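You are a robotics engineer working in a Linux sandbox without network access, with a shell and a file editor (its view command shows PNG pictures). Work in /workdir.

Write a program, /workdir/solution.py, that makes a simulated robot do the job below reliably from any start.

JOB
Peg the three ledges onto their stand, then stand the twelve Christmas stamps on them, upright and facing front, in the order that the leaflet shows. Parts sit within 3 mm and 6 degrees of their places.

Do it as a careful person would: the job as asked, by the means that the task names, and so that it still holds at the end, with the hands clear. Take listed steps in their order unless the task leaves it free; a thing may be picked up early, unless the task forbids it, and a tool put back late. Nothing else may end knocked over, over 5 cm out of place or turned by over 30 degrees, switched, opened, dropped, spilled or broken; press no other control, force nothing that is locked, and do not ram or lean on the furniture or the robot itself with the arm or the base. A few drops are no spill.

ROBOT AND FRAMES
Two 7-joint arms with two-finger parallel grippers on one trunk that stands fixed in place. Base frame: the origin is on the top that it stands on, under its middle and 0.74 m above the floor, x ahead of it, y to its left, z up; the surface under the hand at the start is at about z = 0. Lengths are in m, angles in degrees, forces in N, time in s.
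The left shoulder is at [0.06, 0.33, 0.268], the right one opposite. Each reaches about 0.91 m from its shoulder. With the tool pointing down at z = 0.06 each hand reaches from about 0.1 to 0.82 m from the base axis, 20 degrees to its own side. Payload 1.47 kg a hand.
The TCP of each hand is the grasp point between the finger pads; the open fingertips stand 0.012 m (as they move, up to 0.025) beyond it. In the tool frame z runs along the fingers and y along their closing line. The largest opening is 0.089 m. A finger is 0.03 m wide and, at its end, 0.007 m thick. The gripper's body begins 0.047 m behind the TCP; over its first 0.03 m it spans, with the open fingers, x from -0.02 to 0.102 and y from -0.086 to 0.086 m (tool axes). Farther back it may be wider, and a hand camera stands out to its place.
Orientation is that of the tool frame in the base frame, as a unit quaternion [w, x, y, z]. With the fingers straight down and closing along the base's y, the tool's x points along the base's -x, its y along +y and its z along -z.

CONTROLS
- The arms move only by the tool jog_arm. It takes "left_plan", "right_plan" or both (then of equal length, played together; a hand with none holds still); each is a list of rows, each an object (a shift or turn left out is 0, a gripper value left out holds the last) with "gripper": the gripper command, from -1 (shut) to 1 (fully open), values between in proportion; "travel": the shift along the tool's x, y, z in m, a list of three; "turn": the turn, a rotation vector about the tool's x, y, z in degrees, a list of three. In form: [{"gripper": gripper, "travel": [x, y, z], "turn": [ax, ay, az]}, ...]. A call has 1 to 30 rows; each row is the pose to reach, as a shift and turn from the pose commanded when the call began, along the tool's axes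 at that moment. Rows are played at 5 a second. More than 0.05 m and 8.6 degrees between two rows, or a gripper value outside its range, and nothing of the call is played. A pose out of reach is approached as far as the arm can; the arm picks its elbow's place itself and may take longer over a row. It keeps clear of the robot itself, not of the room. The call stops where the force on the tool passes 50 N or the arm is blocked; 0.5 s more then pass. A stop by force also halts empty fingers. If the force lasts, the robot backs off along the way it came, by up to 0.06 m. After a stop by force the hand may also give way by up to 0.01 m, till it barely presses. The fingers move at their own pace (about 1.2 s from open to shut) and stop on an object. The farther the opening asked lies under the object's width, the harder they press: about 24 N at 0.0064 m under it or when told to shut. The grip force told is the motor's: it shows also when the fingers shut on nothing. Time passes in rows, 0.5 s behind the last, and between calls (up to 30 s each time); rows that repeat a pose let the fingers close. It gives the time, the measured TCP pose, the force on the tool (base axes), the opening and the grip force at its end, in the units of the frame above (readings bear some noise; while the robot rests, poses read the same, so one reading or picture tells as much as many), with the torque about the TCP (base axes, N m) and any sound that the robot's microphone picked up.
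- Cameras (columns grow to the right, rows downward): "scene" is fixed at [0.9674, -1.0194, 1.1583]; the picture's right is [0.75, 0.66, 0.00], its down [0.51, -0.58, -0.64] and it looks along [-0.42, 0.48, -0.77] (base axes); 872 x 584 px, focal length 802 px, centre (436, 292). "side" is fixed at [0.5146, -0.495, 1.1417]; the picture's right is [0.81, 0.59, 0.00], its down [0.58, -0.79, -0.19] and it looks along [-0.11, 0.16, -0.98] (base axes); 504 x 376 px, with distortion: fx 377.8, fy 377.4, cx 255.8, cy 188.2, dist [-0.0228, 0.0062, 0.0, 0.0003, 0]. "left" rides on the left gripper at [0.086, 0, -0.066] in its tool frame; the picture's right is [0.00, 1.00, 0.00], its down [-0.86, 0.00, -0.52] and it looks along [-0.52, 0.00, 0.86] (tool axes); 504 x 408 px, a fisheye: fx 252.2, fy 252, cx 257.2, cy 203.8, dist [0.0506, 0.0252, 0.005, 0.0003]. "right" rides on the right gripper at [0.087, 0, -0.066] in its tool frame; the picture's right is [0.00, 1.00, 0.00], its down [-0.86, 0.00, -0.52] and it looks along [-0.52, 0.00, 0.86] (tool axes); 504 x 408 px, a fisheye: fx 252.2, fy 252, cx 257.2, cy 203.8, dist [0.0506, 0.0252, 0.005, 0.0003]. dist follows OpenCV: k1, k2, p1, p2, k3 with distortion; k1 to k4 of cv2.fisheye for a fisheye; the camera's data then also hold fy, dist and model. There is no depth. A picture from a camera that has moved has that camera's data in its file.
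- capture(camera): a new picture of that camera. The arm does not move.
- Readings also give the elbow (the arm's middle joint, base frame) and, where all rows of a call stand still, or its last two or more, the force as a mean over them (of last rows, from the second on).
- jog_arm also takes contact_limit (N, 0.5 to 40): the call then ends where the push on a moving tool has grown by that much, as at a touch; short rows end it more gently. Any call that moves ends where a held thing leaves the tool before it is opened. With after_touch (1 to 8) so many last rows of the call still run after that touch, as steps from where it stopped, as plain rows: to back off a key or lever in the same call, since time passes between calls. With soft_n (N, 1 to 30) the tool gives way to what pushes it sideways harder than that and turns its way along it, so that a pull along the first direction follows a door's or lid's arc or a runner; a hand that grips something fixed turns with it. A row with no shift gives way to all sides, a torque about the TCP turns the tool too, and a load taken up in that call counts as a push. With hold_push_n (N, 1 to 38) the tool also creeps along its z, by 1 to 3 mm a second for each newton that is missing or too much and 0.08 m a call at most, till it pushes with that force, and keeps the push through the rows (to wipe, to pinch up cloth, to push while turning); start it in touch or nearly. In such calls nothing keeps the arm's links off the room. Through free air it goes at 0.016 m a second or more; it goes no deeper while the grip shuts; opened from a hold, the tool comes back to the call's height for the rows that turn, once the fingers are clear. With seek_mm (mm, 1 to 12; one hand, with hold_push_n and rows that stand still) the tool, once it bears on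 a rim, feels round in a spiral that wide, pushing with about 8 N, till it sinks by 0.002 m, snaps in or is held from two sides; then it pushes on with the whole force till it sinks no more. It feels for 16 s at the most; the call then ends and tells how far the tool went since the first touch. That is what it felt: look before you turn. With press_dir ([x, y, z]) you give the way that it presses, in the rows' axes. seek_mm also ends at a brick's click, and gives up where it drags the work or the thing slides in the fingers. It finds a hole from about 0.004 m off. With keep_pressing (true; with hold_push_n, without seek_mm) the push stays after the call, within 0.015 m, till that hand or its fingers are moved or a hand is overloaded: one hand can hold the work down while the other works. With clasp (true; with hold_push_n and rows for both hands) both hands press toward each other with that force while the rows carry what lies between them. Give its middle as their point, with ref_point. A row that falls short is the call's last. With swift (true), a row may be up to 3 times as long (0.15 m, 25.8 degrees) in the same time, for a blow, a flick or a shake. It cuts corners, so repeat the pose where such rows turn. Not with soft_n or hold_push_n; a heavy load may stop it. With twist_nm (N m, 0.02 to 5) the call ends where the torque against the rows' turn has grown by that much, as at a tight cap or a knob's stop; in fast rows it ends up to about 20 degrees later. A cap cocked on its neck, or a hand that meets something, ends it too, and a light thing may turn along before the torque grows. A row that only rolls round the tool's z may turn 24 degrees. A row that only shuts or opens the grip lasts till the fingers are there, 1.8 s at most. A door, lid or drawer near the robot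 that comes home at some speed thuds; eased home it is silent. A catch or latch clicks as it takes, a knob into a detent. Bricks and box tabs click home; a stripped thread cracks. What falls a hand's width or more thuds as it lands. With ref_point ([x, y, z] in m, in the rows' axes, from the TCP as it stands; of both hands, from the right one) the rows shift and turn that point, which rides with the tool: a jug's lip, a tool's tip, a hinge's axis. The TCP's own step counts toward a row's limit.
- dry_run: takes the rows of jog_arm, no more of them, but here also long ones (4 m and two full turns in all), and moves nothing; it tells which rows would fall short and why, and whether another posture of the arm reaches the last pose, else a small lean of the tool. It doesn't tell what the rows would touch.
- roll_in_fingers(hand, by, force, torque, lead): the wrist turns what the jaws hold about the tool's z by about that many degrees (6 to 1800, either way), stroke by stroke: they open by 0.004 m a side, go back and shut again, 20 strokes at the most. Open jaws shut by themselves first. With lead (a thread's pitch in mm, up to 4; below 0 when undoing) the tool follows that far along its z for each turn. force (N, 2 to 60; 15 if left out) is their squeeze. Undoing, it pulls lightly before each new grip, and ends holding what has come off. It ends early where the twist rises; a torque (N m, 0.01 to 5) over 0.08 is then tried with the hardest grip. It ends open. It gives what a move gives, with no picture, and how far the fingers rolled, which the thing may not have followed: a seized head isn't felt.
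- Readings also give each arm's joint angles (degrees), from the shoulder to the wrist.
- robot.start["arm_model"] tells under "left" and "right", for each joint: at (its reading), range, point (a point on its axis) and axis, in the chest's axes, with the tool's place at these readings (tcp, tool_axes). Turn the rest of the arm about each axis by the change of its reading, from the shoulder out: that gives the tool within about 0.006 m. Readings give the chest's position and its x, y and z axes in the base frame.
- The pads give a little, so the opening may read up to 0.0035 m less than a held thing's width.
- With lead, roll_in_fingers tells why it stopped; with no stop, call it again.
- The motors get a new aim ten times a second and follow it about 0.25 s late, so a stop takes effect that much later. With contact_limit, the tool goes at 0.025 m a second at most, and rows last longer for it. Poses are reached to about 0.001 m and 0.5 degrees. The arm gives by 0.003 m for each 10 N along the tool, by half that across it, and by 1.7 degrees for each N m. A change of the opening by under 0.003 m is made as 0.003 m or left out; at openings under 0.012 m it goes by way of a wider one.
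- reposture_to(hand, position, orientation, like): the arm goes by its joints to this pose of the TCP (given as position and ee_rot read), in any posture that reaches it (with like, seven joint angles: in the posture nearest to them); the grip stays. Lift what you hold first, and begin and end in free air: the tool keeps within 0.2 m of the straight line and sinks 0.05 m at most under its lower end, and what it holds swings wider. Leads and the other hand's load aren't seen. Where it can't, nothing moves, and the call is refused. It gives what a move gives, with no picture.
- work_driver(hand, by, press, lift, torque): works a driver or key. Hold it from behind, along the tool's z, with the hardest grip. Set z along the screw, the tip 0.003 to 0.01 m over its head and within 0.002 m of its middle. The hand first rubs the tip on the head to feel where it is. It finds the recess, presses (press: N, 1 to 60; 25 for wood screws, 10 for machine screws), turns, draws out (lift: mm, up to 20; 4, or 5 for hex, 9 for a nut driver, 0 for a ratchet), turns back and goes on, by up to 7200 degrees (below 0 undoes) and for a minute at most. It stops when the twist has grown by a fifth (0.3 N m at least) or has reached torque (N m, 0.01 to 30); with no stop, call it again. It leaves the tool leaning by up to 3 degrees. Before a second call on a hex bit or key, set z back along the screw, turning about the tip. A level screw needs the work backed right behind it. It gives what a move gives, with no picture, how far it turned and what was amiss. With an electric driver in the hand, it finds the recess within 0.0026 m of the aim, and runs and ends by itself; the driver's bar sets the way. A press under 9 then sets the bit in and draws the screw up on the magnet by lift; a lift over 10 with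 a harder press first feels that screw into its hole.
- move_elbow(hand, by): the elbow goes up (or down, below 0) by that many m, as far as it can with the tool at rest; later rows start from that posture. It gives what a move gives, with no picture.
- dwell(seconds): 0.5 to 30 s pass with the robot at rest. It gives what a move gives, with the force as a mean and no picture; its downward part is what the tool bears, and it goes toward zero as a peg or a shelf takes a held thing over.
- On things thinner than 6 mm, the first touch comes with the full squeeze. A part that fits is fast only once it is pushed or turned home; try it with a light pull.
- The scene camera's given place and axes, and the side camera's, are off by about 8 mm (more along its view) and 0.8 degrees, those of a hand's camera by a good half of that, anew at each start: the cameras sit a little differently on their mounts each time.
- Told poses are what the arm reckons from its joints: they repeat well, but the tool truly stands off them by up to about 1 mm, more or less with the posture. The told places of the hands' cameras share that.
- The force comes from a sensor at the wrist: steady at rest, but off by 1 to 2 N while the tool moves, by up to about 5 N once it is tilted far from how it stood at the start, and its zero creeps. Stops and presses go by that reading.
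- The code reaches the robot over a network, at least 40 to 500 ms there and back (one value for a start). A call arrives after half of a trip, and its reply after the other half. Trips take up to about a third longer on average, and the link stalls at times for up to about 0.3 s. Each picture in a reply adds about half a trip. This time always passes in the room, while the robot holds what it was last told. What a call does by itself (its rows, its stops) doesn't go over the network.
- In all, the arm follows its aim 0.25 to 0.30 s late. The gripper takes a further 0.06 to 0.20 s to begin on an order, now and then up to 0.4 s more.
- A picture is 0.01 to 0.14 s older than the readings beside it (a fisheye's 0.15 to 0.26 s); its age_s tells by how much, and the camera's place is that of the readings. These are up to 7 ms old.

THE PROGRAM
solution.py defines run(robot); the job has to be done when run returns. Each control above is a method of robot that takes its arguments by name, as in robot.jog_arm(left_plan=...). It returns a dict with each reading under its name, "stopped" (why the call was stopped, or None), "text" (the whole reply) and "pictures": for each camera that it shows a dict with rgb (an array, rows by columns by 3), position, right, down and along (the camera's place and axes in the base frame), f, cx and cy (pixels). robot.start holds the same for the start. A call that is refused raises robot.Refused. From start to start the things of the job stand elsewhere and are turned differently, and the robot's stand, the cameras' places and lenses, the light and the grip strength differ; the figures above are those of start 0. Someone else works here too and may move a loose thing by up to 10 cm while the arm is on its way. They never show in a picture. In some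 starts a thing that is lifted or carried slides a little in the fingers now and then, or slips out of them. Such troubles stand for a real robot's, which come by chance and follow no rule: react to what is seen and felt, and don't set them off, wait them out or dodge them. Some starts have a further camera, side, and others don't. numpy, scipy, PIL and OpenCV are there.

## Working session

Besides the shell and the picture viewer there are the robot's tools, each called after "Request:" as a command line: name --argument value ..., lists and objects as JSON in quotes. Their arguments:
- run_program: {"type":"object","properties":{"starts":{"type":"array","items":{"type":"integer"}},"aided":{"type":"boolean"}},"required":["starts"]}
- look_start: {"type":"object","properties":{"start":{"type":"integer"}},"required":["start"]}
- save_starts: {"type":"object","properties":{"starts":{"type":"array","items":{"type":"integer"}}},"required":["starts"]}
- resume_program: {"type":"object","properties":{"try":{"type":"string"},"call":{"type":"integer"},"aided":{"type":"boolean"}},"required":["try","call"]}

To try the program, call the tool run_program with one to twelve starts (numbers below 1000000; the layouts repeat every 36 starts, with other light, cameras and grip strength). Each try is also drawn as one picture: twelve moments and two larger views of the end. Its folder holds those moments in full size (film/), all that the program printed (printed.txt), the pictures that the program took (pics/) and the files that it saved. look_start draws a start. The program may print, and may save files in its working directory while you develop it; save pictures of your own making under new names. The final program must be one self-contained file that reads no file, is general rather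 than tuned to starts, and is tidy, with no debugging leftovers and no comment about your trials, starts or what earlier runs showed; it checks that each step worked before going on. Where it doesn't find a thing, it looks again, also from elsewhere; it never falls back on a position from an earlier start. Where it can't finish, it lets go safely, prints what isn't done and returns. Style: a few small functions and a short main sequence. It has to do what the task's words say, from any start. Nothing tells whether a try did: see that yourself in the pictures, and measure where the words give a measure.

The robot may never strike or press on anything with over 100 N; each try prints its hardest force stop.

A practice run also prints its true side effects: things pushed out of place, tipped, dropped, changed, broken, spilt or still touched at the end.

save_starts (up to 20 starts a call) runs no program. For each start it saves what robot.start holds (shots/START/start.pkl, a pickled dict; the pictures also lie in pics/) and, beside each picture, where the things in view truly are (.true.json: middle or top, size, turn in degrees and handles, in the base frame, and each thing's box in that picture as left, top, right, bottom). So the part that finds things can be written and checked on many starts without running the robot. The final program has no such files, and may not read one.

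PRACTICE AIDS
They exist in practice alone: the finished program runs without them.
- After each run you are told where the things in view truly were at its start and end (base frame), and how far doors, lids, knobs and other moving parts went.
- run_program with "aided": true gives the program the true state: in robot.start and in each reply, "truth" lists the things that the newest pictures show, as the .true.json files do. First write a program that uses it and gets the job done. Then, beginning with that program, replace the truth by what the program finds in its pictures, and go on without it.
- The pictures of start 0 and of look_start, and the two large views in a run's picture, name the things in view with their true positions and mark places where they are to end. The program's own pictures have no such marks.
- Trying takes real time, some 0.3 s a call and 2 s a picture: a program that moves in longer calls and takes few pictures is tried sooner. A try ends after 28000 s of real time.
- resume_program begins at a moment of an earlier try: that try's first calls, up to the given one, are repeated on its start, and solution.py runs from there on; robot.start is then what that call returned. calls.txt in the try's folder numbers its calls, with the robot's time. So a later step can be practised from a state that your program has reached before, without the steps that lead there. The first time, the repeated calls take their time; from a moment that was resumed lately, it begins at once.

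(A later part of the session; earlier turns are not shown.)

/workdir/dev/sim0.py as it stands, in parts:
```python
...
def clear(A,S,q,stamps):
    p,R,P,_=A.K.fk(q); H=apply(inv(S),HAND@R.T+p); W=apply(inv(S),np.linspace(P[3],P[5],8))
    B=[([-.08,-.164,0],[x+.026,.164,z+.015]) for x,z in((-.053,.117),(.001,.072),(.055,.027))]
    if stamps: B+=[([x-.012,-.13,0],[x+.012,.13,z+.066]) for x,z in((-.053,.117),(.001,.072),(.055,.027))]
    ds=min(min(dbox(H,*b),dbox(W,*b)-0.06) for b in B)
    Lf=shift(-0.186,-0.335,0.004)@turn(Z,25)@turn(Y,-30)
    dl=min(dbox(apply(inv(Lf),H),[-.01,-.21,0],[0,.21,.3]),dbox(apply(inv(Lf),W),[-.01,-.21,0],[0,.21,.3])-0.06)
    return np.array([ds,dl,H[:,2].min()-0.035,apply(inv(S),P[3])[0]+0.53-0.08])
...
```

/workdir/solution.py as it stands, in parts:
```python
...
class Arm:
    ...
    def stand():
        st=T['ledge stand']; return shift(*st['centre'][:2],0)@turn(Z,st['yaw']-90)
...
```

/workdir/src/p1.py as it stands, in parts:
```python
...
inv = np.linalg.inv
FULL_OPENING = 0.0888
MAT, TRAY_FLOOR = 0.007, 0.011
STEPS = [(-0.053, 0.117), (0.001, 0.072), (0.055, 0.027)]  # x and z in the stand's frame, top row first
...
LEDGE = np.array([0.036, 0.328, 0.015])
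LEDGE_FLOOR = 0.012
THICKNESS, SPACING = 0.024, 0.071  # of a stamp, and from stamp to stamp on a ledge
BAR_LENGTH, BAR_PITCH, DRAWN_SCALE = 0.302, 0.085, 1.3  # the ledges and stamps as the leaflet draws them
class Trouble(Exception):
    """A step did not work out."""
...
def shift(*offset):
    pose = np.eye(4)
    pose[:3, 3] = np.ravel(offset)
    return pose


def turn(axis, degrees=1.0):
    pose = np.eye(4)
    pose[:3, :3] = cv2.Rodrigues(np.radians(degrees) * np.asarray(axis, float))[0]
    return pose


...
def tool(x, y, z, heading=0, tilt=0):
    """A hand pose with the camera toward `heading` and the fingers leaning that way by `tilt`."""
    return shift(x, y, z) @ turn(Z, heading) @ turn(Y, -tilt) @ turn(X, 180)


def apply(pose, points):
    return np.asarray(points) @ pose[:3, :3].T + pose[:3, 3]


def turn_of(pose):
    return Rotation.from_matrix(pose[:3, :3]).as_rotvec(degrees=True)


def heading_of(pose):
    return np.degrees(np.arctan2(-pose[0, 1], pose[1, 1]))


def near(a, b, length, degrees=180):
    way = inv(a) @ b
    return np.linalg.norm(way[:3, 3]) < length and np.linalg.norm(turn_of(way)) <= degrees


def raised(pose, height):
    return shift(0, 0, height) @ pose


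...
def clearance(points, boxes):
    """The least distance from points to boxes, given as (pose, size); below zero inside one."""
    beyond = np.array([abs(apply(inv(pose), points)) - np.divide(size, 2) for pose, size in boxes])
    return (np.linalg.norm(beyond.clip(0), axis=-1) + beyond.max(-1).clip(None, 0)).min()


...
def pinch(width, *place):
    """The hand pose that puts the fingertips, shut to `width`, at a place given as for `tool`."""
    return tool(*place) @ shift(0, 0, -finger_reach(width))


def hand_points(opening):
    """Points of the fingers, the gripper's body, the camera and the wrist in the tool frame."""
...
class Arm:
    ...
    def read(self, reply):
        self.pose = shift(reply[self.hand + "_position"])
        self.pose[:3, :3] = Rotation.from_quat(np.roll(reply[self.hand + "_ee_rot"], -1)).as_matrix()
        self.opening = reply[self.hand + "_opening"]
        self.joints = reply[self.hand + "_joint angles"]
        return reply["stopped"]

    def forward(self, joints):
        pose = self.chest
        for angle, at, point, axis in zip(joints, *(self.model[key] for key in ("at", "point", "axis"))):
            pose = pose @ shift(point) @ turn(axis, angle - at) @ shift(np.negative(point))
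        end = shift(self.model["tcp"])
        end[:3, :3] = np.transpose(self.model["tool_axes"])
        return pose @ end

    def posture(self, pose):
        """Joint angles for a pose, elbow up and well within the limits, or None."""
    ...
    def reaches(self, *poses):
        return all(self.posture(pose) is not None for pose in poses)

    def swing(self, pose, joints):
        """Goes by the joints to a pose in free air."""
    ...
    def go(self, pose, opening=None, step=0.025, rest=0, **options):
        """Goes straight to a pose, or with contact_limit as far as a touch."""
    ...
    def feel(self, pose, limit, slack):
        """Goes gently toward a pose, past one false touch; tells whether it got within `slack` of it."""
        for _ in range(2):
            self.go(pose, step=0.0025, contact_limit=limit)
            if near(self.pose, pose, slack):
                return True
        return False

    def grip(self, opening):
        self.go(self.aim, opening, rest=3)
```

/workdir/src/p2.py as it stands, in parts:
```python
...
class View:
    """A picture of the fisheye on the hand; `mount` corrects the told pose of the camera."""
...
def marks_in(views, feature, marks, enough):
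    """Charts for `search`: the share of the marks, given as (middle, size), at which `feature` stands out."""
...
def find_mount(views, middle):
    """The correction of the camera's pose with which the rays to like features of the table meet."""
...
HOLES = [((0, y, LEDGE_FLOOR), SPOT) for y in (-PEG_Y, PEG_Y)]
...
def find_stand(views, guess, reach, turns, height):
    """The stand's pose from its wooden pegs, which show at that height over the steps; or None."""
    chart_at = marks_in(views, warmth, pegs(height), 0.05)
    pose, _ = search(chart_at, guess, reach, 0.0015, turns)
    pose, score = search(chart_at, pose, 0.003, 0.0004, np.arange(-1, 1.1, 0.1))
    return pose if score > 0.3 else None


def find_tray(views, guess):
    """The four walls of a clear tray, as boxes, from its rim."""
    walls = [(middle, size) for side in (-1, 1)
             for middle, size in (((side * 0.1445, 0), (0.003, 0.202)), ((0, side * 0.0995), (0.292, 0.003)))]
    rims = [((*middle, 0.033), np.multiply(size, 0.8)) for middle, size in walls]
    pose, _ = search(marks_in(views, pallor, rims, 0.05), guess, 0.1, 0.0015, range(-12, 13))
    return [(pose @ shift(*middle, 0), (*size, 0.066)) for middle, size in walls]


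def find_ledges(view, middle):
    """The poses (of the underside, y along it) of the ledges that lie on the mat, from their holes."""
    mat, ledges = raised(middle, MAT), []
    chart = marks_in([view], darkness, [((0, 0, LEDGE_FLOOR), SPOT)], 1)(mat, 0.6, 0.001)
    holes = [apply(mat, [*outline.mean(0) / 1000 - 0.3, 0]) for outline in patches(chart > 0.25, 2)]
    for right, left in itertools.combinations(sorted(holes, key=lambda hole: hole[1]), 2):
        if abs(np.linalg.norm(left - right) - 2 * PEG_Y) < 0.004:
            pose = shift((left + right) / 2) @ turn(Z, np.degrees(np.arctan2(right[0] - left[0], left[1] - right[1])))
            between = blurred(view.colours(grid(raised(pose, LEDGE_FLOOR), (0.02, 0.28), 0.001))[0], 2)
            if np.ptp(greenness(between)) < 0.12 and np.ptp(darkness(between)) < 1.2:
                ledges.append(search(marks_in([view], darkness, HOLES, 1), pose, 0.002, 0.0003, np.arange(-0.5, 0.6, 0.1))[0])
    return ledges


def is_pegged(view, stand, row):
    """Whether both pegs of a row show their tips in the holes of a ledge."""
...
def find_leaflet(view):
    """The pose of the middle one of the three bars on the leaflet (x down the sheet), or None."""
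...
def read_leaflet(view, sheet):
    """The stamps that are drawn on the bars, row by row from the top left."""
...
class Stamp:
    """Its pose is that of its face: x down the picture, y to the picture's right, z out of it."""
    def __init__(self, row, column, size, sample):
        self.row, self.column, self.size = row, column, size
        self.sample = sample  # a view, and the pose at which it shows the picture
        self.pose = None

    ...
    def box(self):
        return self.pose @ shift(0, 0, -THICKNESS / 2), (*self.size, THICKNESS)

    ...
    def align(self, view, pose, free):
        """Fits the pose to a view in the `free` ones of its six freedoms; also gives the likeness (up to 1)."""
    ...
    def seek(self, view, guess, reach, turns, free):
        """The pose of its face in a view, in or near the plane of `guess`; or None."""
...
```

```bash
cd /workdir && python - <<'EOF'
s=open('src/p2.py').read()
a=s.index('def find_tray'); b=s.index('def find_ledges')
s=s[:a]+'''def find_tray(views, guess):
    """The pose of a clear tray from its rim, or None."""
    rims = [((*middle, 0.033), np.multiply(size, 0.8)) for middle, size in TRAY_WALLS]
    pose, score = search(marks_in(views, pallor, rims, 0.05), guess, 0.08, 0.0015, range(-12, 13))
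    return pose if score > 0.5 else None


'''+s[b:]
open('src/p2.py','w').write(s)
s=open('src/p1.py').read()
s=s.replace('''THICKNESS, SPACING''','''TRAY_WALLS = [wall for side in (-1, 1)
              for wall in (((side * 0.1445, 0), (0.003, 0.202)), ((0, side * 0.0995), (0.292, 0.003)))]
THICKNESS, SPACING''',1)
open('src/p1.py','w').write(s)
EOF
cat > src/p3.py <<'EOF'


# ---------------------------------------------------------------- the bench

# Hand poses in the stand's frame (x to its front).
FRONT, MIDDLE = tool(0.12, 0, 0.24, 0, -28), tool(0.2, 0, 0.2)
AT_PEGS = [tool(0.05, -0.08, 0.18, -90, 30), tool(0.06, 0.09, 0.18, 90, 25)]
AT_TRAY = {-1: [tool(0.16, -0.26, 0.16, -60, 15), tool(0.18, -0.26, 0.16, 50, 10), tool(0.14, -0.28, 0.16, 0, 15)],
           1: [tool(0.22, 0.28, 0.16, -40, -15), tool(0.14, 0.28, 0.16, 0, 15)]}
AT_LEAFLET = [tool(-0.1, -0.33, 0.27, 20, -48), tool(-0.08, -0.36, 0.28, 10, -42), tool(-0.06, -0.28, 0.28, 25, -48)]

FLAT, HELD = (0, 1, 5), (0, 2, 4)  # how a stamp can move when it lies, and between the fingers


class Bench:
    """The right arm, and what it knows of the things on the table."""

    def __init__(self, robot):
        self.robot, self.arm = robot, Arm(robot, "right")
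        self.mount = np.eye(4)
        self.stand = shift(0.29, -0.275, 0)  # where the search for it begins
        self.leaflet, self.trays, self.ledges, self.stamps = None, {}, [], []
        self.trail = []  # the way that the hand has come since it took hold of something

    def boxes(self, but=None):
        boxes = [(self.stand @ shift((x - 0.054) / 2, 0, 0), (x + 0.106, 0.328, 2 * z + 0.03)) for x, z in STEPS]
        boxes += [(tray @ shift(*middle, 0), (*size, 0.066)) for tray in self.trays.values() for middle, size in TRAY_WALLS]
        boxes += [(raised(ledge, LEDGE[2] / 2), LEDGE) for ledge in self.ledges if ledge is not but]
        boxes += [stamp.box() for stamp in self.stamps if stamp.pose is not None and stamp is not but]
        return boxes + ([] if self.leaflet is None else [(self.leaflet @ shift(-0.03, -0.055, 0), (0.3, 0.42, 0.01))])

    def room(self, hand, opening, but=None):
        """How far a hand at that pose is from all but one of the things."""
        return clearance(apply(hand, hand_points(opening)), self.boxes(but))

    def travel(self, pose):
        """Swings to a pose in free air, by way of a point before the stand if the direct way is not clear."""
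        arm, routes = self.arm, []
        for via in ([], *([self.stand @ tool(0.2, y, 0.22)] for y in (0, -0.2, 0.2))):
            route = [(stop, arm.posture(stop)) for stop in (*via, pose)]
            if all(joints is not None for _, joints in route):
                legs = itertools.pairwise([arm.joints, *(joints for _, joints in route)])
                way = [arm.forward(joints) for leg in legs for joints in np.linspace(*leg, 12)]
                routes.append((min(min(self.room(hand, arm.opening), hand[2, 3] - 0.045) for hand in way), route))
                if routes[-1][0] > 0.025:
                    break
        room, route = max(routes, key=lambda found: round(found[0], 2), default=(0, None))
        if room < 0.005:
            raise Trouble("the hand has no clear way")
        for stop in route:
            arm.swing(*stop)

    def look(self, place=None):
        """A picture from where the hand is, or with open fingers from a place in the stand's frame."""
        if place is not None:
            self.travel(self.stand @ place)
            self.arm.go(self.arm.aim, FULL_OPENING, rest=2)
        return View(self.robot.capture(camera="right")["pictures"]["right"], self.mount)

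    def take(self, hand, width):
        """Goes down to a pose and shuts the fingers on something of that width."""
        if not self.arm.feel(hand, 4, 0.003):
            raise Trouble("the fingers met something on their way down")
        self.arm.grip(0)
        if abs(self.arm.opening - width) > 0.003:
            raise Trouble("the fingers did not get the right hold")
        self.trail = [self.arm.aim]

    def carry(self, pose, **options):
        self.arm.go(pose, **options)
        self.trail.append(pose)
        if self.arm.opening < 0.015:
            raise Trouble("it slipped out of the fingers")

    def let_go(self, away, margin=0.01):
        """Opens the fingers a little and draws them back."""
        self.trail = []
        self.arm.grip(self.arm.opening + margin)
        self.arm.go(shift(away) @ self.arm.aim, step=0.015, rest=3)

    def back_off(self):
        """Puts back what the hand holds where it took it, and lifts the hand clear."""
        arm = self.arm
        if self.trail and arm.opening > 0.015:
            for pose in self.trail[:0:-1]:
                arm.go(pose)
            arm.feel(self.trail[0], 4, 0.003)
        self.let_go(Z * 0.06)


# ---------------------------------------------------------------- looking round

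def first(results, trouble):
    """The first result that is not None."""
    for result in results:
        if result is not None:
            return result
    raise Trouble(trouble)


def locate_stand(bench, reach, height):
    places = [FRONT, raised(FRONT, 0.06), shift(0, 0.12, 0.06) @ FRONT, shift(0, -0.12, 0.06) @ FRONT]
    bench.stand = first((find_stand([bench.look(place)], bench.stand, reach, range(-12, 13), height) for place in places),
                        "the stand was not found")


def read_order(bench, place):
    view = bench.look(place)
    bench.leaflet = find_leaflet(view)
    stamps = [] if bench.leaflet is None else read_leaflet(view, bench.leaflet)
    return stamps if [stamp.row for stamp in stamps] == [0] * 4 + [1] * 4 + [2] * 4 else None


def survey(bench):
    """Finds the stand, sets the camera by a round of pictures, and reads the leaflet."""
    locate_stand(bench, 0.15, 0.0075)
    views = [bench.look(place) for place in (AT_PEGS[1], *AT_TRAY[1], MIDDLE, AT_PEGS[0], *AT_TRAY[-1])]
    bench.mount = find_mount(views, bench.stand @ shift(0.12, 0, 0))
    for view in views:
        view.pose = view.told @ bench.mount
    bench.stand = first([find_stand([views[0], views[4]], bench.stand, 0.02, range(-3, 4), 0.0075)], "the pegs were not found")
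    bench.stamps = first((read_order(bench, place) for place in AT_LEAFLET), "the leaflet could not be read")
    note_tray(bench, 1, views[2])
    note_tray(bench, -1, views[-1])


def note_tray(bench, side, view):
    """Notes where the tray on that side is, and the stamps in it."""
    guess = bench.trays.get(side, bench.stand @ shift(0.12, side * 0.3, 0))
    bench.trays[side] = first([find_tray([view], guess)], "a tray was not found")
    note_stamps(bench, view, bench.trays[side], 0.17)


def note_stamps(bench, view, middle, reach):
    """Notes the stamps that lie face up around a point of the table."""
    for stamp in bench.stamps:
        if not stamp.stands:
            pose = stamp.seek(view, raised(middle, TRAY_FLOOR + THICKNESS), reach, range(0, 360, 15), FLAT)
            if pose is not None:
                in_tray = any(all(abs((inv(tray) @ pose)[:2, 3]) < (0.14, 0.095)) for tray in bench.trays.values())
                stamp.pose = stamp.align(view, raised(pose, 0 if in_tray else MAT - TRAY_FLOOR), FLAT)[0]


def hunt(bench, stamp):
    """Looks over the table till the stamp is found."""
    stamp.pose = None
    for side in sorted((-1, 0, 1), key=lambda side: abs((inv(bench.stand) @ bench.arm.pose)[1, 3] - side * 0.3)):
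        if side:
            note_tray(bench, side, bench.look(AT_TRAY[side][-1]))
        else:
            note_stamps(bench, bench.look(MIDDLE), bench.stand @ shift(0.2, 0, 0), 0.22)
        if stamp.pose is not None:
            return
    raise Trouble("it was not found")


# ---------------------------------------------------------------- the ledges

LEDGE_GRASP = pinch(LEDGE[0], 0, -0.01, 0.011, -90, 40)


def pick_ledge(bench):
    """Takes up the ledge nearest to the stand that has room for the fingers."""
    arm, opening = bench.arm, LEDGE[0] + 0.014
    bench.ledges = first((find_ledges(bench.look(place), bench.stand @ shift(0.2, 0, 0)) or None
                          for place in (MIDDLE, raised(MIDDLE, 0.08), shift(0.06, 0, 0.05) @ MIDDLE)), "no ledge was found")
    ledge = max(bench.ledges, key=lambda ledge: (min(bench.room(ledge @ LEDGE_GRASP, opening, ledge), 0.002), -ledge[0, 3]))
    hand = ledge @ LEDGE_GRASP
    bench.travel(raised(hand, 0.1))
    arm.go(raised(hand, 0.025), opening, rest=4)
    if not shows_hole(bench.look(), ledge, 0.003):
        raise Trouble("the ledge has moved")
    bench.take(hand, LEDGE[0])
    if not shows_hole(bench.look(), ledge, 0.003):
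        raise Trouble("the ledge has moved")


def shows_hole(view, ledge, reach):
    pose, score = search(marks_in([view], darkness, HOLES[:1], 1), ledge, 2 * reach, 0.0004, [0])
    return score > 0.25 and near(pose, ledge, reach)


def peg_ledge(bench, row):
    arm, (x, z) = bench.arm, STEPS[row]
    pick_ledge(bench)
    seat = bench.stand @ shift(x, 0, z) @ LEDGE_GRASP
    bench.carry(raised(arm.aim, 0.02), step=0.01)
    bench.carry(raised(arm.aim, seat[2, 3] + 0.03 - arm.aim[2, 3]))
    bench.carry(shift(0.032, 0, 0.03) @ seat, rest=3)
    if not shows_hole(bench.look(), arm.pose @ inv(LEDGE_GRASP), 0.008):
        raise Trouble("the ledge has slid in the fingers")
    bench.carry(raised(seat, 0.023), step=0.015)
    if not arm.feel(raised(seat, -0.006), 4, 0.013):
        raise Trouble("the ledge did not go over its pegs")
    bench.let_go(Z * 0.05)
    arm.go(shift(0.1 - x, 0, 0) @ arm.aim)


def ledge_is_on(bench, row):
    return is_pegged(bench.look(FRONT), bench.stand, row)


# ---------------------------------------------------------------- the stamps

def standing_grasp(stamp):
    """The hold by the sides, from the front and above, with which a stamp is stood on its ledge."""
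    height, width = stamp.size
    return pinch(width, height / 2 - 0.0196, 0, -0.0115, 0, 45)


def can_take(bench, stamp, hand, opening):
    return bench.room(hand, opening, stamp) > 0.001 and bench.arm.reaches(hand, raised(hand, 0.07))


def pick_stamp(bench, stamp, grasp, width, opening):
    """Takes hold of a lying stamp after a last close look; gives a picture of it in the fingers."""
    bench.travel(raised(stamp.pose @ grasp, 0.07))
    bench.arm.go(raised(stamp.pose @ grasp, 0.03), opening, rest=4)
    confirm(stamp, bench.look())
    bench.arm.go(raised(stamp.pose @ grasp, 0.025))
    bench.take(stamp.pose @ grasp, width)
    view = bench.look()
    confirm(stamp, view)
    return view


def confirm(stamp, view):
    pose = stamp.seek(view, stamp.pose, 0.005, [0], FLAT)
    if pose is None or not near(pose, stamp.pose, 0.006, 6):
        raise Trouble("it has moved")
    stamp.pose = pose


def free_spot(bench, stamp, grasp):
    """A pose on the mat to which this grasp can bring the stamp and from which it can be stood."""
    for y, heading in itertools.product((0, -0.08, 0.08), (90, -90, 45, -45)):
        pose = bench.stand @ shift(0.19, y, MAT + THICKNESS) @ turn(Z, heading)
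        if all(can_take(bench, stamp, pose @ hold, 0.075) for hold in (grasp, standing_grasp(stamp))):
            return pose
    return None


def bring_out(bench, stamp):
    """Lays a stamp that is badly placed for the standing grasp on the free mat before the stand."""
    for margin, tilt, quarter in itertools.product((0.016, 0.006), (0, 20), range(4)):
        width = stamp.size[1 - quarter % 2]
        grasp = pinch(width, 0, 0, -0.014, 90 * quarter, tilt)
        spot = free_spot(bench, stamp, grasp) if can_take(bench, stamp, stamp.pose @ grasp, width + margin) else None
        if spot is not None:
            pick_stamp(bench, stamp, grasp, width, width + margin)
            stamp.pose = None
            bench.carry(raised(bench.arm.aim, 0.07))
            bench.travel(raised(spot @ grasp, 0.07))
            bench.trail = [spot @ grasp]
            bench.carry(raised(spot @ grasp, 0.012))
            bench.arm.feel(raised(spot @ grasp, -0.004), 2, 0.008)
            bench.let_go(Z * 0.06)
            return hunt(bench, stamp)
    raise Trouble("the fingers have no room at it")


def opening_for(bench, stamp):
    """The opening with which the standing grasp can take the stamp as it lies, or None."""
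    for opening in stamp.size[1] + np.array([0.016, 0.008]):
        if abs(heading_of(stamp.pose)) < 100 and can_take(bench, stamp, stamp.pose @ standing_grasp(stamp), opening):
            return opening
    return None


def stand_stamp(bench, stamp):
    arm, place = bench.arm, stamp.place(bench.stand)
    if stamp.pose is None:
        hunt(bench, stamp)
    if opening_for(bench, stamp) is None:
        bring_out(bench, stamp)
    opening = first([opening_for(bench, stamp)], "the fingers have no room at it")
    view = pick_stamp(bench, stamp, standing_grasp(stamp), stamp.size[1], opening)
    held, grasp = Stamp(stamp.row, stamp.column, stamp.size, (view, stamp.pose)), inv(stamp.pose) @ arm.pose
    bench.carry(raised(arm.aim, 0.05), step=0.02)
    bench.carry(tool(*arm.aim[:3, 3], heading_of(stamp.pose), 10), step=0.04)
    bench.carry(bench.stand @ tool(0.17, (inv(bench.stand) @ place)[1, 3], 0.1, 0, -25), step=0.04)
    for offset in ((-0.03, 0, 0.06), (-0.014, 0, 0)):
        bench.carry(place @ shift(offset) @ grasp, rest=3)
        pose = held.seek(bench.look(), arm.pose @ inv(grasp), 0.008, [0], HELD)
        if pose is None or not near(arm.pose, pose @ standing_grasp(stamp), 0.015, 12):
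            raise Trouble("it has slid in the fingers")
        grasp = inv(pose) @ arm.pose
    bench.carry(place @ shift(-0.01, 0, 0) @ grasp)
    if not arm.feel(place @ shift(0.008, 0, 0) @ grasp, 2, 0.0095):
        raise Trouble("it did not go down into its ledge")
    bench.let_go(arm.aim[:3, 2] * -0.05)
    stamp.pose = place
    pose = held.seek(bench.look(), place, 0.006, [0], (0, 1, 2, 4))
    arm.go(arm.aim @ shift(0, 0, -0.05))


def stamp_is_on(bench, stamp):
    view = bench.look(FRONT)
    place = stamp.place(bench.stand)
    pose = stamp.seek(view, place, 0.006, [0], (1, 2))
    stamp.stands = pose is not None and near(pose, place, 0.008)
    stamp.pose = place if stamp.stands else None
    return stamp.stands


# ---------------------------------------------------------------- the job

def persist(bench, step, is_done, thing, attempts=5):
    """Tries a step till its check holds; after trouble, the hand is first made safe."""
    for _ in range(attempts):
        try:
            step(bench, thing)
        except Trouble as trouble:
            print(f"{step.__name__} {thing}: {trouble}")
            bench.back_off()
        if is_done(bench, thing):
            return True
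    return False


def run(robot):
    bench, left = Bench(robot), Arm(robot, "left")
    left.go(shift(0.36, 0.5, 0.34) @ turn(Z, 45) @ shift(-left.aim[:3, 3]) @ left.aim, step=0.04)
    survey(bench)
    for row in (2, 1, 0):
        if not persist(bench, peg_ledge, ledge_is_on, row):
            print(f"Not done: ledge {row + 1}")
            return
    bench.ledges = []
    for stamp in bench.stamps:
        if not persist(bench, stand_stamp, stamp_is_on, stamp, 3):
            print(f"Not done: {stamp}")
EOF
sed -i 's/        self.pose = None$/        self.pose, self.stands = None, False/' src/p2.py
cat > dev/debug.py <<'EOF'


# ================================================================ development log
import json as _json, sys as _sys, time as _time
np.set_printoptions(precision=2, suppress=True, linewidth=220)
_LOG, _T = [], {}
_NAMES = [n + ' stamp' for n in ['snowman', 'candy cane', 'cottage', 'lantern', 'cocoa', 'wool hat', 'pudding', 'skate', 'sled', 'robin', 'drum', 'bow']]
def _chain(n=2):
    f, out = _sys._getframe(n), []
    while f and f.f_code.co_name not in ('run', '_run0'):
        if not f.f_code.co_name.startswith(('_', '<')) and f.f_code.co_name not in ('first', 'persist'): out.append(f.f_code.co_name)
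        f = f.f_back
    return '/'.join(out[::-1])
def _pe(a, b): w = inv(a) @ b; return np.r_[w[:3, 3] * 1000, turn_of(w)]
class _Proxy:
    def __init__(s, robot): s._r = robot; s.start = robot.start; s.Refused = robot.Refused; s.n = 0; s.last = robot.start; s.bench = None
    def __getattr__(s, name):
        def call(**k):
            s.n += 1
            r = getattr(s._r, name)(**k)
            if name == 'capture':
                b = s.bench
                _LOG.append(dict(tag='%03d' % len(_LOG), who=_chain(), call=s.n, truth=r.get('truth'), pose=b.arm.pose.tolist(), aim=b.arm.aim.tolist(), opening=b.arm.opening, cam=k['camera'], mount=b.mount.tolist(), stand=b.stand.tolist()))
                _json.dump(_LOG, open('log.json', 'w'))
                print('  [pic %03d call %d] %s' % (len(_LOG) - 1, s.n, _LOG[-1]['who']))
                new = {}
                for t in r.get('truth') or []: new.setdefault(t['name'], []).append(t)
                for nme, ts in new.items():
                    if len(ts) == 1 and nme != 'stamp ledge' and nme in _T and (np.linalg.norm(np.subtract(ts[0]['centre'], _T[nme][0]['centre'])) > 0.0015 or abs(ts[0]['tilt'] - _T[nme][0]['tilt']) > 2) and np.linalg.norm(np.subtract(ts[0]['centre'], b.arm.pose[:3, 3])) > 0.035:
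                        print('    TRUTH', nme, _T[nme][0]['centre'], '->', ts[0]['centre'], ts[0]['yaw'], ts[0]['tilt'])
                _T.update(new)
            elif 'right_position' in r:
                s.last = r
                extra = [l[:150] for l in r['text'].split('\n') if not l.startswith(('left', 'right', 'chest', 't:')) and 'as much as was asked' not in l]
                print('  (%d t=%.0f %s %s) %s F%s o=%.4f q%s %s %s' % (s.n, r['t'], name[:4], _chain(), np.array(r['right_position']) * 1000, r['right_wrist_force'], r['right_opening'], np.round(r['right_joint angles']).astype(int), 'TOUCH' if r['stopped'] and "row's line" in r['stopped'] else '', extra or ''))
            return r
        return call
_init0 = Bench.__init__
def _init(self, robot): _init0(self, robot); robot.bench = self; _T['bench'] = self
Bench.__init__ = _init
_seek0 = Stamp.seek
def _seek(self, view, guess, reach, turns, free):
    p = _seek0(self, view, guess, reach, turns, free); t = _T.get(_NAMES[self.row * 4 + self.column]); e = ''
    if p is not None and t:
        t = t[0]; e = _pe(shift(t['centre']) @ turn(Z, t['yaw'] - 90) @ turn(Y, 90 - t['tilt']) @ shift(0, 0, 0.012), p)
    if reach < 0.05 or p is not None: print('    seek', self, 'like %.2f' % _T.get('like', 0), None if p is None else _pe(guess, p), 'err', e)
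    return p
Stamp.seek = _seek
_align0 = Stamp.align
def _align(self, *a): r = _align0(self, *a); _T['like'] = r[1]; return r
Stamp.align = _align
_search0 = search
def search(c, pose, reach, cell, turns):
    r = _search0(c, pose, reach, cell, turns); w = _sys._getframe(1).f_code.co_name
    if w not in ('seek',): print('    search', w, _pe(pose, r[0])[[0, 1, 5]], 'score %.2f' % r[1])
    return r
_run0 = run
def run(robot):
    t0 = _time.process_time(); _run0(_Proxy(robot)); print('END cpu', _time.process_time() - t0)
EOF
cat > build.sh <<'EOF'
#!/bin/bash
cd /workdir; cat src/p1.py src/p2.py src/p3.py > solution.py
[ "$1" = dev ] && cat dev/debug.py >> solution.py
python -c "import ast;ast.parse(open('/workdir/solution.py').read())" && wc -l solution.py
EOF
chmod +x build.sh; sed -i '/self.likeness = likeness/d' src/p2.py; ./build.sh dev
```

```text
847 solution.py
```

Request:
run_program --starts '[34]' --aided true

```text
start 34: the program ran to its end; ended at 245 s after 161 calls; force stops 0; side effects: none; picture: runs/010_start34/film.png
truly, at the start (base frame, m): ledge stand middle [0.236, -0.218, 0.07], turned 90.0 degrees; stamp ledge middle [0.497, -0.221, 0.015], turned 90.0 degrees; stamp ledge middle [0.431, -0.217, 0.015], turned 90.0 degrees; stamp ledge middle [0.365, -0.213, 0.015], turned 90.0 degrees; sled stamp middle [0.272, -0.479, 0.023], turned 85.0 degrees; robin stamp middle [0.446, 0.131, 0.023], turned 91.0 degrees; drum stamp middle [0.359, -0.479, 0.023], turned 91.0 degrees; bow stamp middle [0.447, -0.565, 0.023], turned 96.0 degrees; cocoa stamp middle [0.36, -0.565, 0.023], turned 91.0 degrees; wool hat stamp middle [0.272, 0.131, 0.023], turned 92.0 degrees; pudding stamp middle [0.446, -0.479, 0.023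], turned 96.0 degrees; skate stamp middle [0.446, 0.045, 0.023], turned 95.0 degrees; snowman stamp middle [0.359, 0.131, 0.023], turned 84.0 degrees; candy cane stamp middle [0.359, 0.045, 0.023], turned 96.0 degrees; cottage stamp middle [0.273, -0.565, 0.023], turned 92.0 degrees; lantern stamp middle [0.272, 0.045, 0.023], turned 90.0 degrees
truly, at the end (base frame, m): ledge stand middle [0.251, -0.244, 0.07], turned 89.0 degrees; stamp ledge middle [0.497, -0.221, 0.015], turned 90.0 degrees; stamp ledge middle [0.431, -0.217, 0.015], turned 90.0 degrees; stamp ledge middle [0.371, -0.215, 0.015], turned 93.0 degrees; sled stamp middle [0.272, -0.479, 0.023], turned 85.0 degrees; robin stamp middle [0.446, 0.131, 0.023], turned 91.0 degrees; drum stamp middle [0.359, -0.479, 0.023], turned 91.0 degrees; bow stamp middle [0.446, -0.565, 0.023], turned 96.0 degrees; cocoa stamp middle [0.359, -0.565, 0.023], turned 91.0 degrees; wool hat stamp middle [0.272, 0.131, 0.023], turned 92.0 degrees; pudding stamp middle [0.446, -0.479, 0.023], turned 96.0 degrees; skate stamp middle [0.446, 0.045, 0.023], turned 95.0 degrees; snowman stamp middle [0.359, 0.131, 0.023], turned 84.0 degrees; candy cane stamp middle [0.359, 0.045, 0.023], turned 96.0 degrees; cottage stamp middle [0.272, -0.565, 0.023], turned 92.0 degrees; lantern stamp middle [0.272, 0.045, 0.023], turned 90.0 degrees
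65 154]  
  [pic 031 call 141] peg_ledge/pick_ledge/look
    search shows_hole [-0.8  0.  -0. ] score 0.81
  (142 t=219 jog_ peg_ledge/pick_ledge/take/feel/go) [ 370.5 -209.6   36.3] F[0.1, -0.3, -0.1] o=0.0495 q[ 26  16  13 137 -40  62 157]  
  (143 t=220 jog_ peg_ledge/pick_ledge/take/grip/go) [ 370.6 -209.6   36.2] F[-0.1, -0.6, 0.4] o=0.0359 q[ 26  16  13 137 -40  62 157]  
  [pic 032 call 144] peg_ledge/pick_ledge/look
    search shows_hole [ 0.  0. -0.] score 0.79
  (145 t=222 jog_ peg_ledge/carry/go) [ 369.9 -209.2   56.3] F[0.3, -0.4, -0.7] o=0.0359 q[ 26  12  14 137 -38  64 155]  
  (146 t=223 jog_ peg_ledge/carry/go) [ 370.2 -209.    86.7] F[0.4, -0.4, -0.7] o=0.0359 q[ 26   8  14 137 -35  68 151]  
  (147 t=225 jog_ peg_ledge/carry/go) [ 328.6 -227.5   86.2] F[0.3, -0.6, -0.7] o=0.0359 q[ 26   2  15 144 -31  68 154]  
  [pic 033 call 148] peg_ledge/look
    search shows_hole [0. 0. 0.] score 0.75
  (149 t=226 jog_ peg_ledge/carry/go) [ 297.8 -226.8   79.8] F[2.2, -0.6, -0.5] o=0.0359 q[ 28  -1  17 149 -29  66 156]  
  (150 t=228 jog_ peg_ledge/feel/go) [ 297.1 -226.8   71.1] F[1.2, -0.3, 1.1] o=0.0359 q[ 28   1  17 149 -29  65 158] TOUCH 
  (151 t=229 jog_ peg_ledge/feel/go) [ 297.4 -226.8   71.1] F[0.5, -0.6, 1.1] o=0.0359 q[ 28   1  17 149 -29  65 158] TOUCH 
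peg_ledge 2: the ledge did not go over its pegs
  (152 t=230 jog_ back_off/go) [ 296.5 -227.2   78.8] F[2.0, -0.6, -1.4] o=0.0359 q[ 28  -1  17 149 -29  66 156]  
  (153 t=231 jog_ back_off/go) [ 329.4 -227.8   86.3] F[0.1, -0.5, -0.9] o=0.0359 q[ 26   2  15 144 -31  68 154]  
  (154 t=232 jog_ back_off/go) [ 371.2 -209.4   86.3] F[0.1, -0.6, -0.7] o=0.0359 q[ 26   8  15 137 -35  68 151]  
  (155 t=233 jog_ back_off/go) [ 370.7 -209.9   56.3] F[0.0, -0.5, -0.6] o=0.0359 q[ 26  12  14 137 -38  64 155]  
  (156 t=235 jog_ back_off/feel/go) [ 370.5 -210.    36.3] F[0.2, -0.6, -0.5] o=0.0359 q[ 26  15  13 137 -40  62 157]  
  (157 t=237 jog_ back_off/let_go/grip/go) [ 370.6 -209.9   36.2] F[0.2, -0.6, 0.5] o=0.0464 q[ 26  16  13 137 -40  62 157]  
  (158 t=239 jog_ back_off/let_go/go) [ 370.4 -209.    96.5] F[0.1, -0.6, 0.0] o=0.0464 q[ 26   6  15 137 -34  69 150]  
  (159 t=243 repo ledge_is_on/look/travel/swing) [ 361.7 -234.7  240.2] F[0.0, -0.2, -0.1] o=0.0464 q[ 12  -7   0 122   7  93  13]  
  (160 t=245 jog_ ledge_is_on/look/go) [ 361.7 -234.6  240. ] F[0.0, -0.2, 0.0] o=0.0889 q[ 12  -7   0 122   7  93  13]  
  [pic 034 call 161] ledge_is_on/look
Not done: ledge 3
END cpu 12.255828456
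```

```bash
cd /workdir && head -90 runs/010_start34/printed.txt | cut -c1-200; python dev/data.py runs/010_start34 4 0.75 000 001 004 005 009 010 013 014
```

```text
  (1 t=3 jog_ go) [ 416.6 -505.   314. ] F[0.0, 0.0, -0.1] o=0.0889 q[-66 -20  34 119  11  78 144]  
  (2 t=7 repo survey/locate_stand/look/travel/swing) [ 410.1 -275.2  239.5] F[0.1, -0.2, 0.0] o=0.0889 q[ -7   1  14 113   3  94   6]  
  (3 t=8 jog_ survey/locate_stand/look/go) [ 410.  -275.3  239.5] F[0.0, -0.2, -0.1] o=0.0889 q[ -8   1  14 113   3  94   6]  
  [pic 000 call 4] survey/locate_stand/look
    search find_stand [-46.5  58.5   0. ] score 0.77
    search find_stand [1.17 1.62 1.  ] score 0.80
  (5 t=11 repo survey/look/travel/swing) [ 302.8 -124.1  179.9] F[-0.1, 0.3, 0.0] o=0.0889 q[ 29 -36  -1 162  31  47 -83]  
  (6 t=13 jog_ survey/look/go) [ 302.9 -124.1  179.9] F[0.0, 0.2, -0.1] o=0.0889 q[ 29 -36  -1 162  31  47 -83]  
  [pic 001 call 7] survey/look
    TRUTH ledge stand [0.236, -0.218, 0.07] -> [0.253, -0.243, 0.07] 90.0 0
  (8 t=17 repo survey/look/travel/swing) [460.1  68.7 160. ] F[0.0, 0.0, -0.2] o=0.0889 q[40 24  0 97 17 63 70]  
  (9 t=18 jog_ survey/look/go) [460.1  68.6 160.2] F[0.0, 0.0, 0.0] o=0.0889 q[40 24  0 97 17 63 70]  
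  [pic 002 call 10] survey/look
  (11 t=20 repo survey/look/travel/swing) [379.4  67.5 159.8] F[0.2, 0.1, 0.1] o=0.0889 q[ 54   7   1 124 -19  42  67]  
  (12 t=21 jog_ survey/look/go) [379.8  67.6 159.8] F[0.2, 0.0, 0.0] o=0.0889 q[ 54   7   1 123 -19  42  67]  
  [pic 003 call 13] survey/look
  (14 t=23 repo survey/look/travel/swing) [ 444.8 -211.5  200. ] F[0.0, 0.0, -0.1] o=0.0889 q[ 18 -11   0 133   0  58  16]  
  (15 t=24 jog_ survey/look/go) [ 444.8 -211.4  200. ] F[0.1, -0.1, 0.0] o=0.0889 q[ 18 -11   0 133   0  58  16]  
  [pic 004 call 16] survey/look
  (17 t=28 repo survey/look/travel/swing) [ 295.7 -294.1  179.5] F[0.1, -0.2, 0.1] o=0.0889 q[ 30 -34   2 157 -25  74 131]  
  (18 t=29 jog_ survey/look/go) [ 295.9 -293.9  179.5] F[0.2, -0.2, 0.1] o=0.0889 q[ 30 -34   2 157 -25  74 131]  
  [pic 005 call 19] survey/look
  (20 t=31 repo survey/look/travel/swing) [ 409.4 -472.4  159.4] F[-0.1, 0.0, 0.0] o=0.0889 q[-18 -20   0 152 -16  37  53]  
  (21 t=33 jog_ survey/look/go) [ 409.3 -472.1  159.5] F[-0.1, 0.0, 0.2] o=0.0889 q[-18 -20   0 152 -17  37  53]  
  [pic 006 call 22] survey/look
  (23 t=36 repo survey/look/travel/swing) [ 429.3 -471.8  160.1] F[0.0, 0.1, 0.3] o=0.0889 q[-22 -10  -3 141  12  48 -84]  
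  (24 t=38 jog_ survey/look/go) [ 429.  -471.7  160. ] F[-0.1, 0.2, 0.2] o=0.0889 q[-22 -10  -3 141  12  48 -84]  
  [pic 007 call 25] survey/look
  (26 t=40 repo survey/look/travel/swing) [ 389.7 -492.4  160.4] F[-0.1, 0.0, 0.2] o=0.0889 q[-28 -23  -1 156  12  35 -40]  
  (27 t=41 jog_ survey/look/go) [ 390.  -492.4  160.4] F[0.0, -0.1, 0.3] o=0.0889 q[-28 -23  -1 155  12  35 -40]  
  [pic 008 call 28] survey/look
    search find_stand [ -5.36 -16.24  -3.  ] score 0.34
    search find_stand [ 2.    0.79 -0.2 ] score 0.38
  (29 t=44 repo survey/read_order/look/travel/swing) [ 129.1 -556.2  269.6] F[0.1, -0.4, 0.1] o=0.0889 q[-33 -32  -1 146 -36  98 -46]  
  (30 t=46 jog_ survey/read_order/look/go) [ 129.1 -556.3  269.8] F[0.1, -0.4, 0.1] o=0.0889 q[-33 -32  -1 146 -36  99 -46]  
  [pic 009 call 31] survey/read_order/look
    search find_tray [-15.78  21.96   2.  ] score 0.62
    seek stamp 1 of row 1 like 0.98 [ 1.93 43.34  0.    0.    0.   -6.34] err [ 1.25 -0.3   0.    0.    0.   -0.54]
    seek stamp 2 of row 1 like 0.98 [  2.07 -42.86   0.     0.     0.     5.68] err [ 0.98 -0.73  0.    0.    0.   -0.52]
    seek stamp 4 of row 1 like 0.99 [-84.74 -42.95   0.     0.     0.     0.55] err [ 1.25 -0.42  0.    0.    0.    0.35]
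    seek stamp 2 of row 2 like 0.98 [-85.03  42.89   0.     0.     0.     2.12] err [ 1.24 -0.62  0.    0.    0.   -0.08]
    seek stamp 4 of row 2 like 0.98 [ 89.09 -42.41   0.     0.     0.     4.93] err [ 1.03 -0.58  0.    0.    0.   -0.27]
    seek stamp 2 of row 3 like 1.00 [88.77 43.47  0.    0.    0.    1.01] err [ 1.05 -0.62  0.    0.    0.   -0.19]
    search find_tray [ 8.58 12.31  2.  ] score 0.61
    seek stamp 3 of row 1 like 0.98 [-85.16 -42.77   0.     0.     0.     1.88] err [ 0.74 -0.4   0.    0.    0.   -0.32]
    seek stamp 1 of row 2 like 0.99 [  1.49 -42.52   0.     0.     0.     1.32] err [ 0.4  -0.44  0.    0.    0.    0.12]
    seek stamp 3 of row 2 like 0.99 [88.24 43.77  0.    0.    0.    6.27] err [ 1.4  -0.6   0.    0.    0.    0.07]
    seek stamp 1 of row 3 like 0.96 [-85.62  43.07   0.     0.     0.    -5.44] err [ 1.64 -0.39  0.    0.    0.   -0.64]
    seek stamp 3 of row 3 like 0.99 [ 1.38 43.49  0.    0.    0.    1.04] err [ 1.59 -0.45  0.    0.    0.   -0.16]
    seek stamp 4 of row 3 like 0.98 [ 89.04 -42.33   0.     0.     0.     6.17] err [ 0.89 -0.65  0.    0.    0.   -0.03]
  (32 t=56 repo peg_ledge/pick_ledge/look/travel/swing) [ 441.8 -237.4  199.6] F[0.1, -0.3, 0.2] o=0.0889 q[ 12 -13   1 135   0  58  16]  
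  (33 t=57 jog_ peg_ledge/pick_ledge/look/go) [ 441.6 -237.9  199.7] F[0.3, -0.4, 0.1] o=0.0889 q[ 12 -13   1 135   0  57  16]  
  [pic 010 call 34] peg_ledge/pick_ledge/look
    search find_ledges [-0.9 -0.9 -0. ] score 0.71
    search find_ledges [-0.9 -0.9  0. ] score 0.72
    search find_ledges [-0.9 -0.9 -0. ] score 0.68
  (35 t=61 repo peg_ledge/pick_ledge/travel/swing) [ 366.2 -207.8  136.7] F[0.0, -0.5, 0.5] o=0.0889 q[ 29   1  12 135 -30  75 147]  
  (36 t=63 jog_ peg_ledge/pick_ledge/go) [ 366.  -208.    61.4] F[0.0, -0.5, 0.3] o=0.0499 q[ 28  12  12 137 -35  66 155]  
  [pic 011 call 37] peg_ledge/pick_ledge/look
    search shows_hole [-0.8  0.4 -0. ] score 0.81
  (38 t=66 jog_ peg_ledge/pick_ledge/take/feel/go) [ 366.2 -207.8   36.9] F[0.2, -0.4, 0.6] o=0.0499 q[ 29  16  11 136 -37  63 158]  
  (39 t=68 jog_ peg_ledge/pick_ledge/take/grip/go) [ 366.2 -207.8   36.9] F[0.4, -0.6, 0.9] o=0.0359 q[ 29  16  11 136 -37  63 158]  
  [pic 012 call 40] peg_ledge/pick_ledge/look
    search shows_hole [ 0.4  0.4 -0. ] score 0.77
  (41 t=69 jog_ peg_ledge/carry/go) [ 366.  -208.5   56.4] F[0.1, -0.5, -0.6] o=0.0359 q[ 29  12  11 137 -36  65 156]  
  (42 t=70 jog_ peg_ledge/carry/go) [ 365.8 -208.2   86.5] F[0.3, -0.5, -0.4] o=0.0359 q[ 29   8  12 136 -33  69 152]  
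  (43 t=72 jog_ peg_ledge/carry/go) [ 329.1 -227.1   86.2] F[0.2, -0.6, -0.4] o=0.0359 q[ 29   2  12 144 -31  68 154]  
  [pic 013 call 44] peg_ledge/look
    search shows_hole [ 0.   0.8 -0. ] score 0.75
  (45 t=73 jog_ peg_ledge/carry/go) [ 298.2 -226.7   79.6] F[3.7, -0.7, 0.1] o=0.0359 q[ 31  -1  14 149 -29  66 156]  
  (46 t=75 jog_ peg_ledge/feel/go) [ 297.5 -226.3   71.8] F[2.0, 0.4, 0.2] o=0.0359 q[ 30   0  14 149 -30  65 157] TOUCH 
  (47 t=76 jog_ peg_ledge/feel/go) [ 297.6 -227.1   71.8] F[1.5, -0.1, 0.2] o=0.0359 q[ 30   0  14 149 -30  65 158] TOUCH 
peg_ledge 2: the ledge did not go over its pegs
  (48 t=77 jog_ back_off/go) [ 297.2 -226.9   79.2] F[1.6, -0.7, -1.2] o=0.0359 q[ 30  -1  14 149 -28  66 156]  
  (49 t=78 jog_ back_off/go) [ 328.8 -227.    86.5] F[-0.1, -0.4, -0.4] o=0.0359 q[ 29   2  13 144 -31  68 154]  
  (50 t=79 jog_ back_off/go) [ 366.4 -208.    86.7] F[-0.1, -0.1, -0.3] o=0.0359 q[ 28   8  12 137 -34  68 153]  
  (51 t=80 jog_ back_off/go) [ 366.3 -208.3   56.8] F[0.2, -0.6, -0.3] o=0.0359 q[ 28  12  12 137 -36  65 156]  
  (52 t=83 jog_ back_off/feel/go) [ 366.9 -207.8   36.9] F[-0.2, -1.2, 0.8] o=0.0359 q[ 29  16  11 136 -37  63 158]  
  (53 t=84 jog_ back_off/let_go/grip/go) [ 366.9 -207.8   36.9] F[0.1, -0.6, 0.3] o=0.0456 q[ 29  16  11 136 -37  63 158]  
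  (54 t=87 jog_ back_off/let_go/go) [ 366.3 -207.6   96.3] F[0.1, -0.6, 0.2] o=0.0456 q[ 29   7  12 136 -33  70 152]  
  (55 t=90 repo ledge_is_on/look/travel/swing) [ 361.6 -234.9  240.2] F[0.0, -0.1, -0.1] o=0.0456 q[ 14  -7  -2 122   7  93  13]  
  (56 t=92 jog_ ledge_is_on/look/go) [ 361.5 -234.9  240. ] F[0.0, -0.2, -0.1] o=0.0889 q[ 14  -7  -2 122   7  93  13]  
  [pic 014 call 57] ledge_is_on/look
  (58 t=94 repo peg_ledge/pick_ledge/look/travel/swing) [ 440.9 -238.   200.1] F[-0.2, -0.2, -0.1] o=0.0889 q[ 14 -13   0 136   0  57  16]  
  (59 t=95 jog_ peg_ledge/pick_ledge/look/go) [ 440.9 -238.1  200. ] F[-0.2, -0.3, 0.0] o=0.0889 q[ 14 -13   0 136   0  57  16]  
  [pic 015 call 60] peg_ledge/pick_ledge/look
    search find_ledges [-0.9 -0.9 -0. ] score 0.69
    search find_ledges [-1.2 -0.9  0. ] score 0.73
    search find_ledges [-0.9 -0.9 -0. ] score 0.67
  (61 t=99 repo peg_ledge/pick_ledge/travel/swing) [ 368.1 -207.7  137. ] F[0.1, -0.5, 0.2] o=0.0889 q[ 28   1  14 135 -31  75 147]  
```

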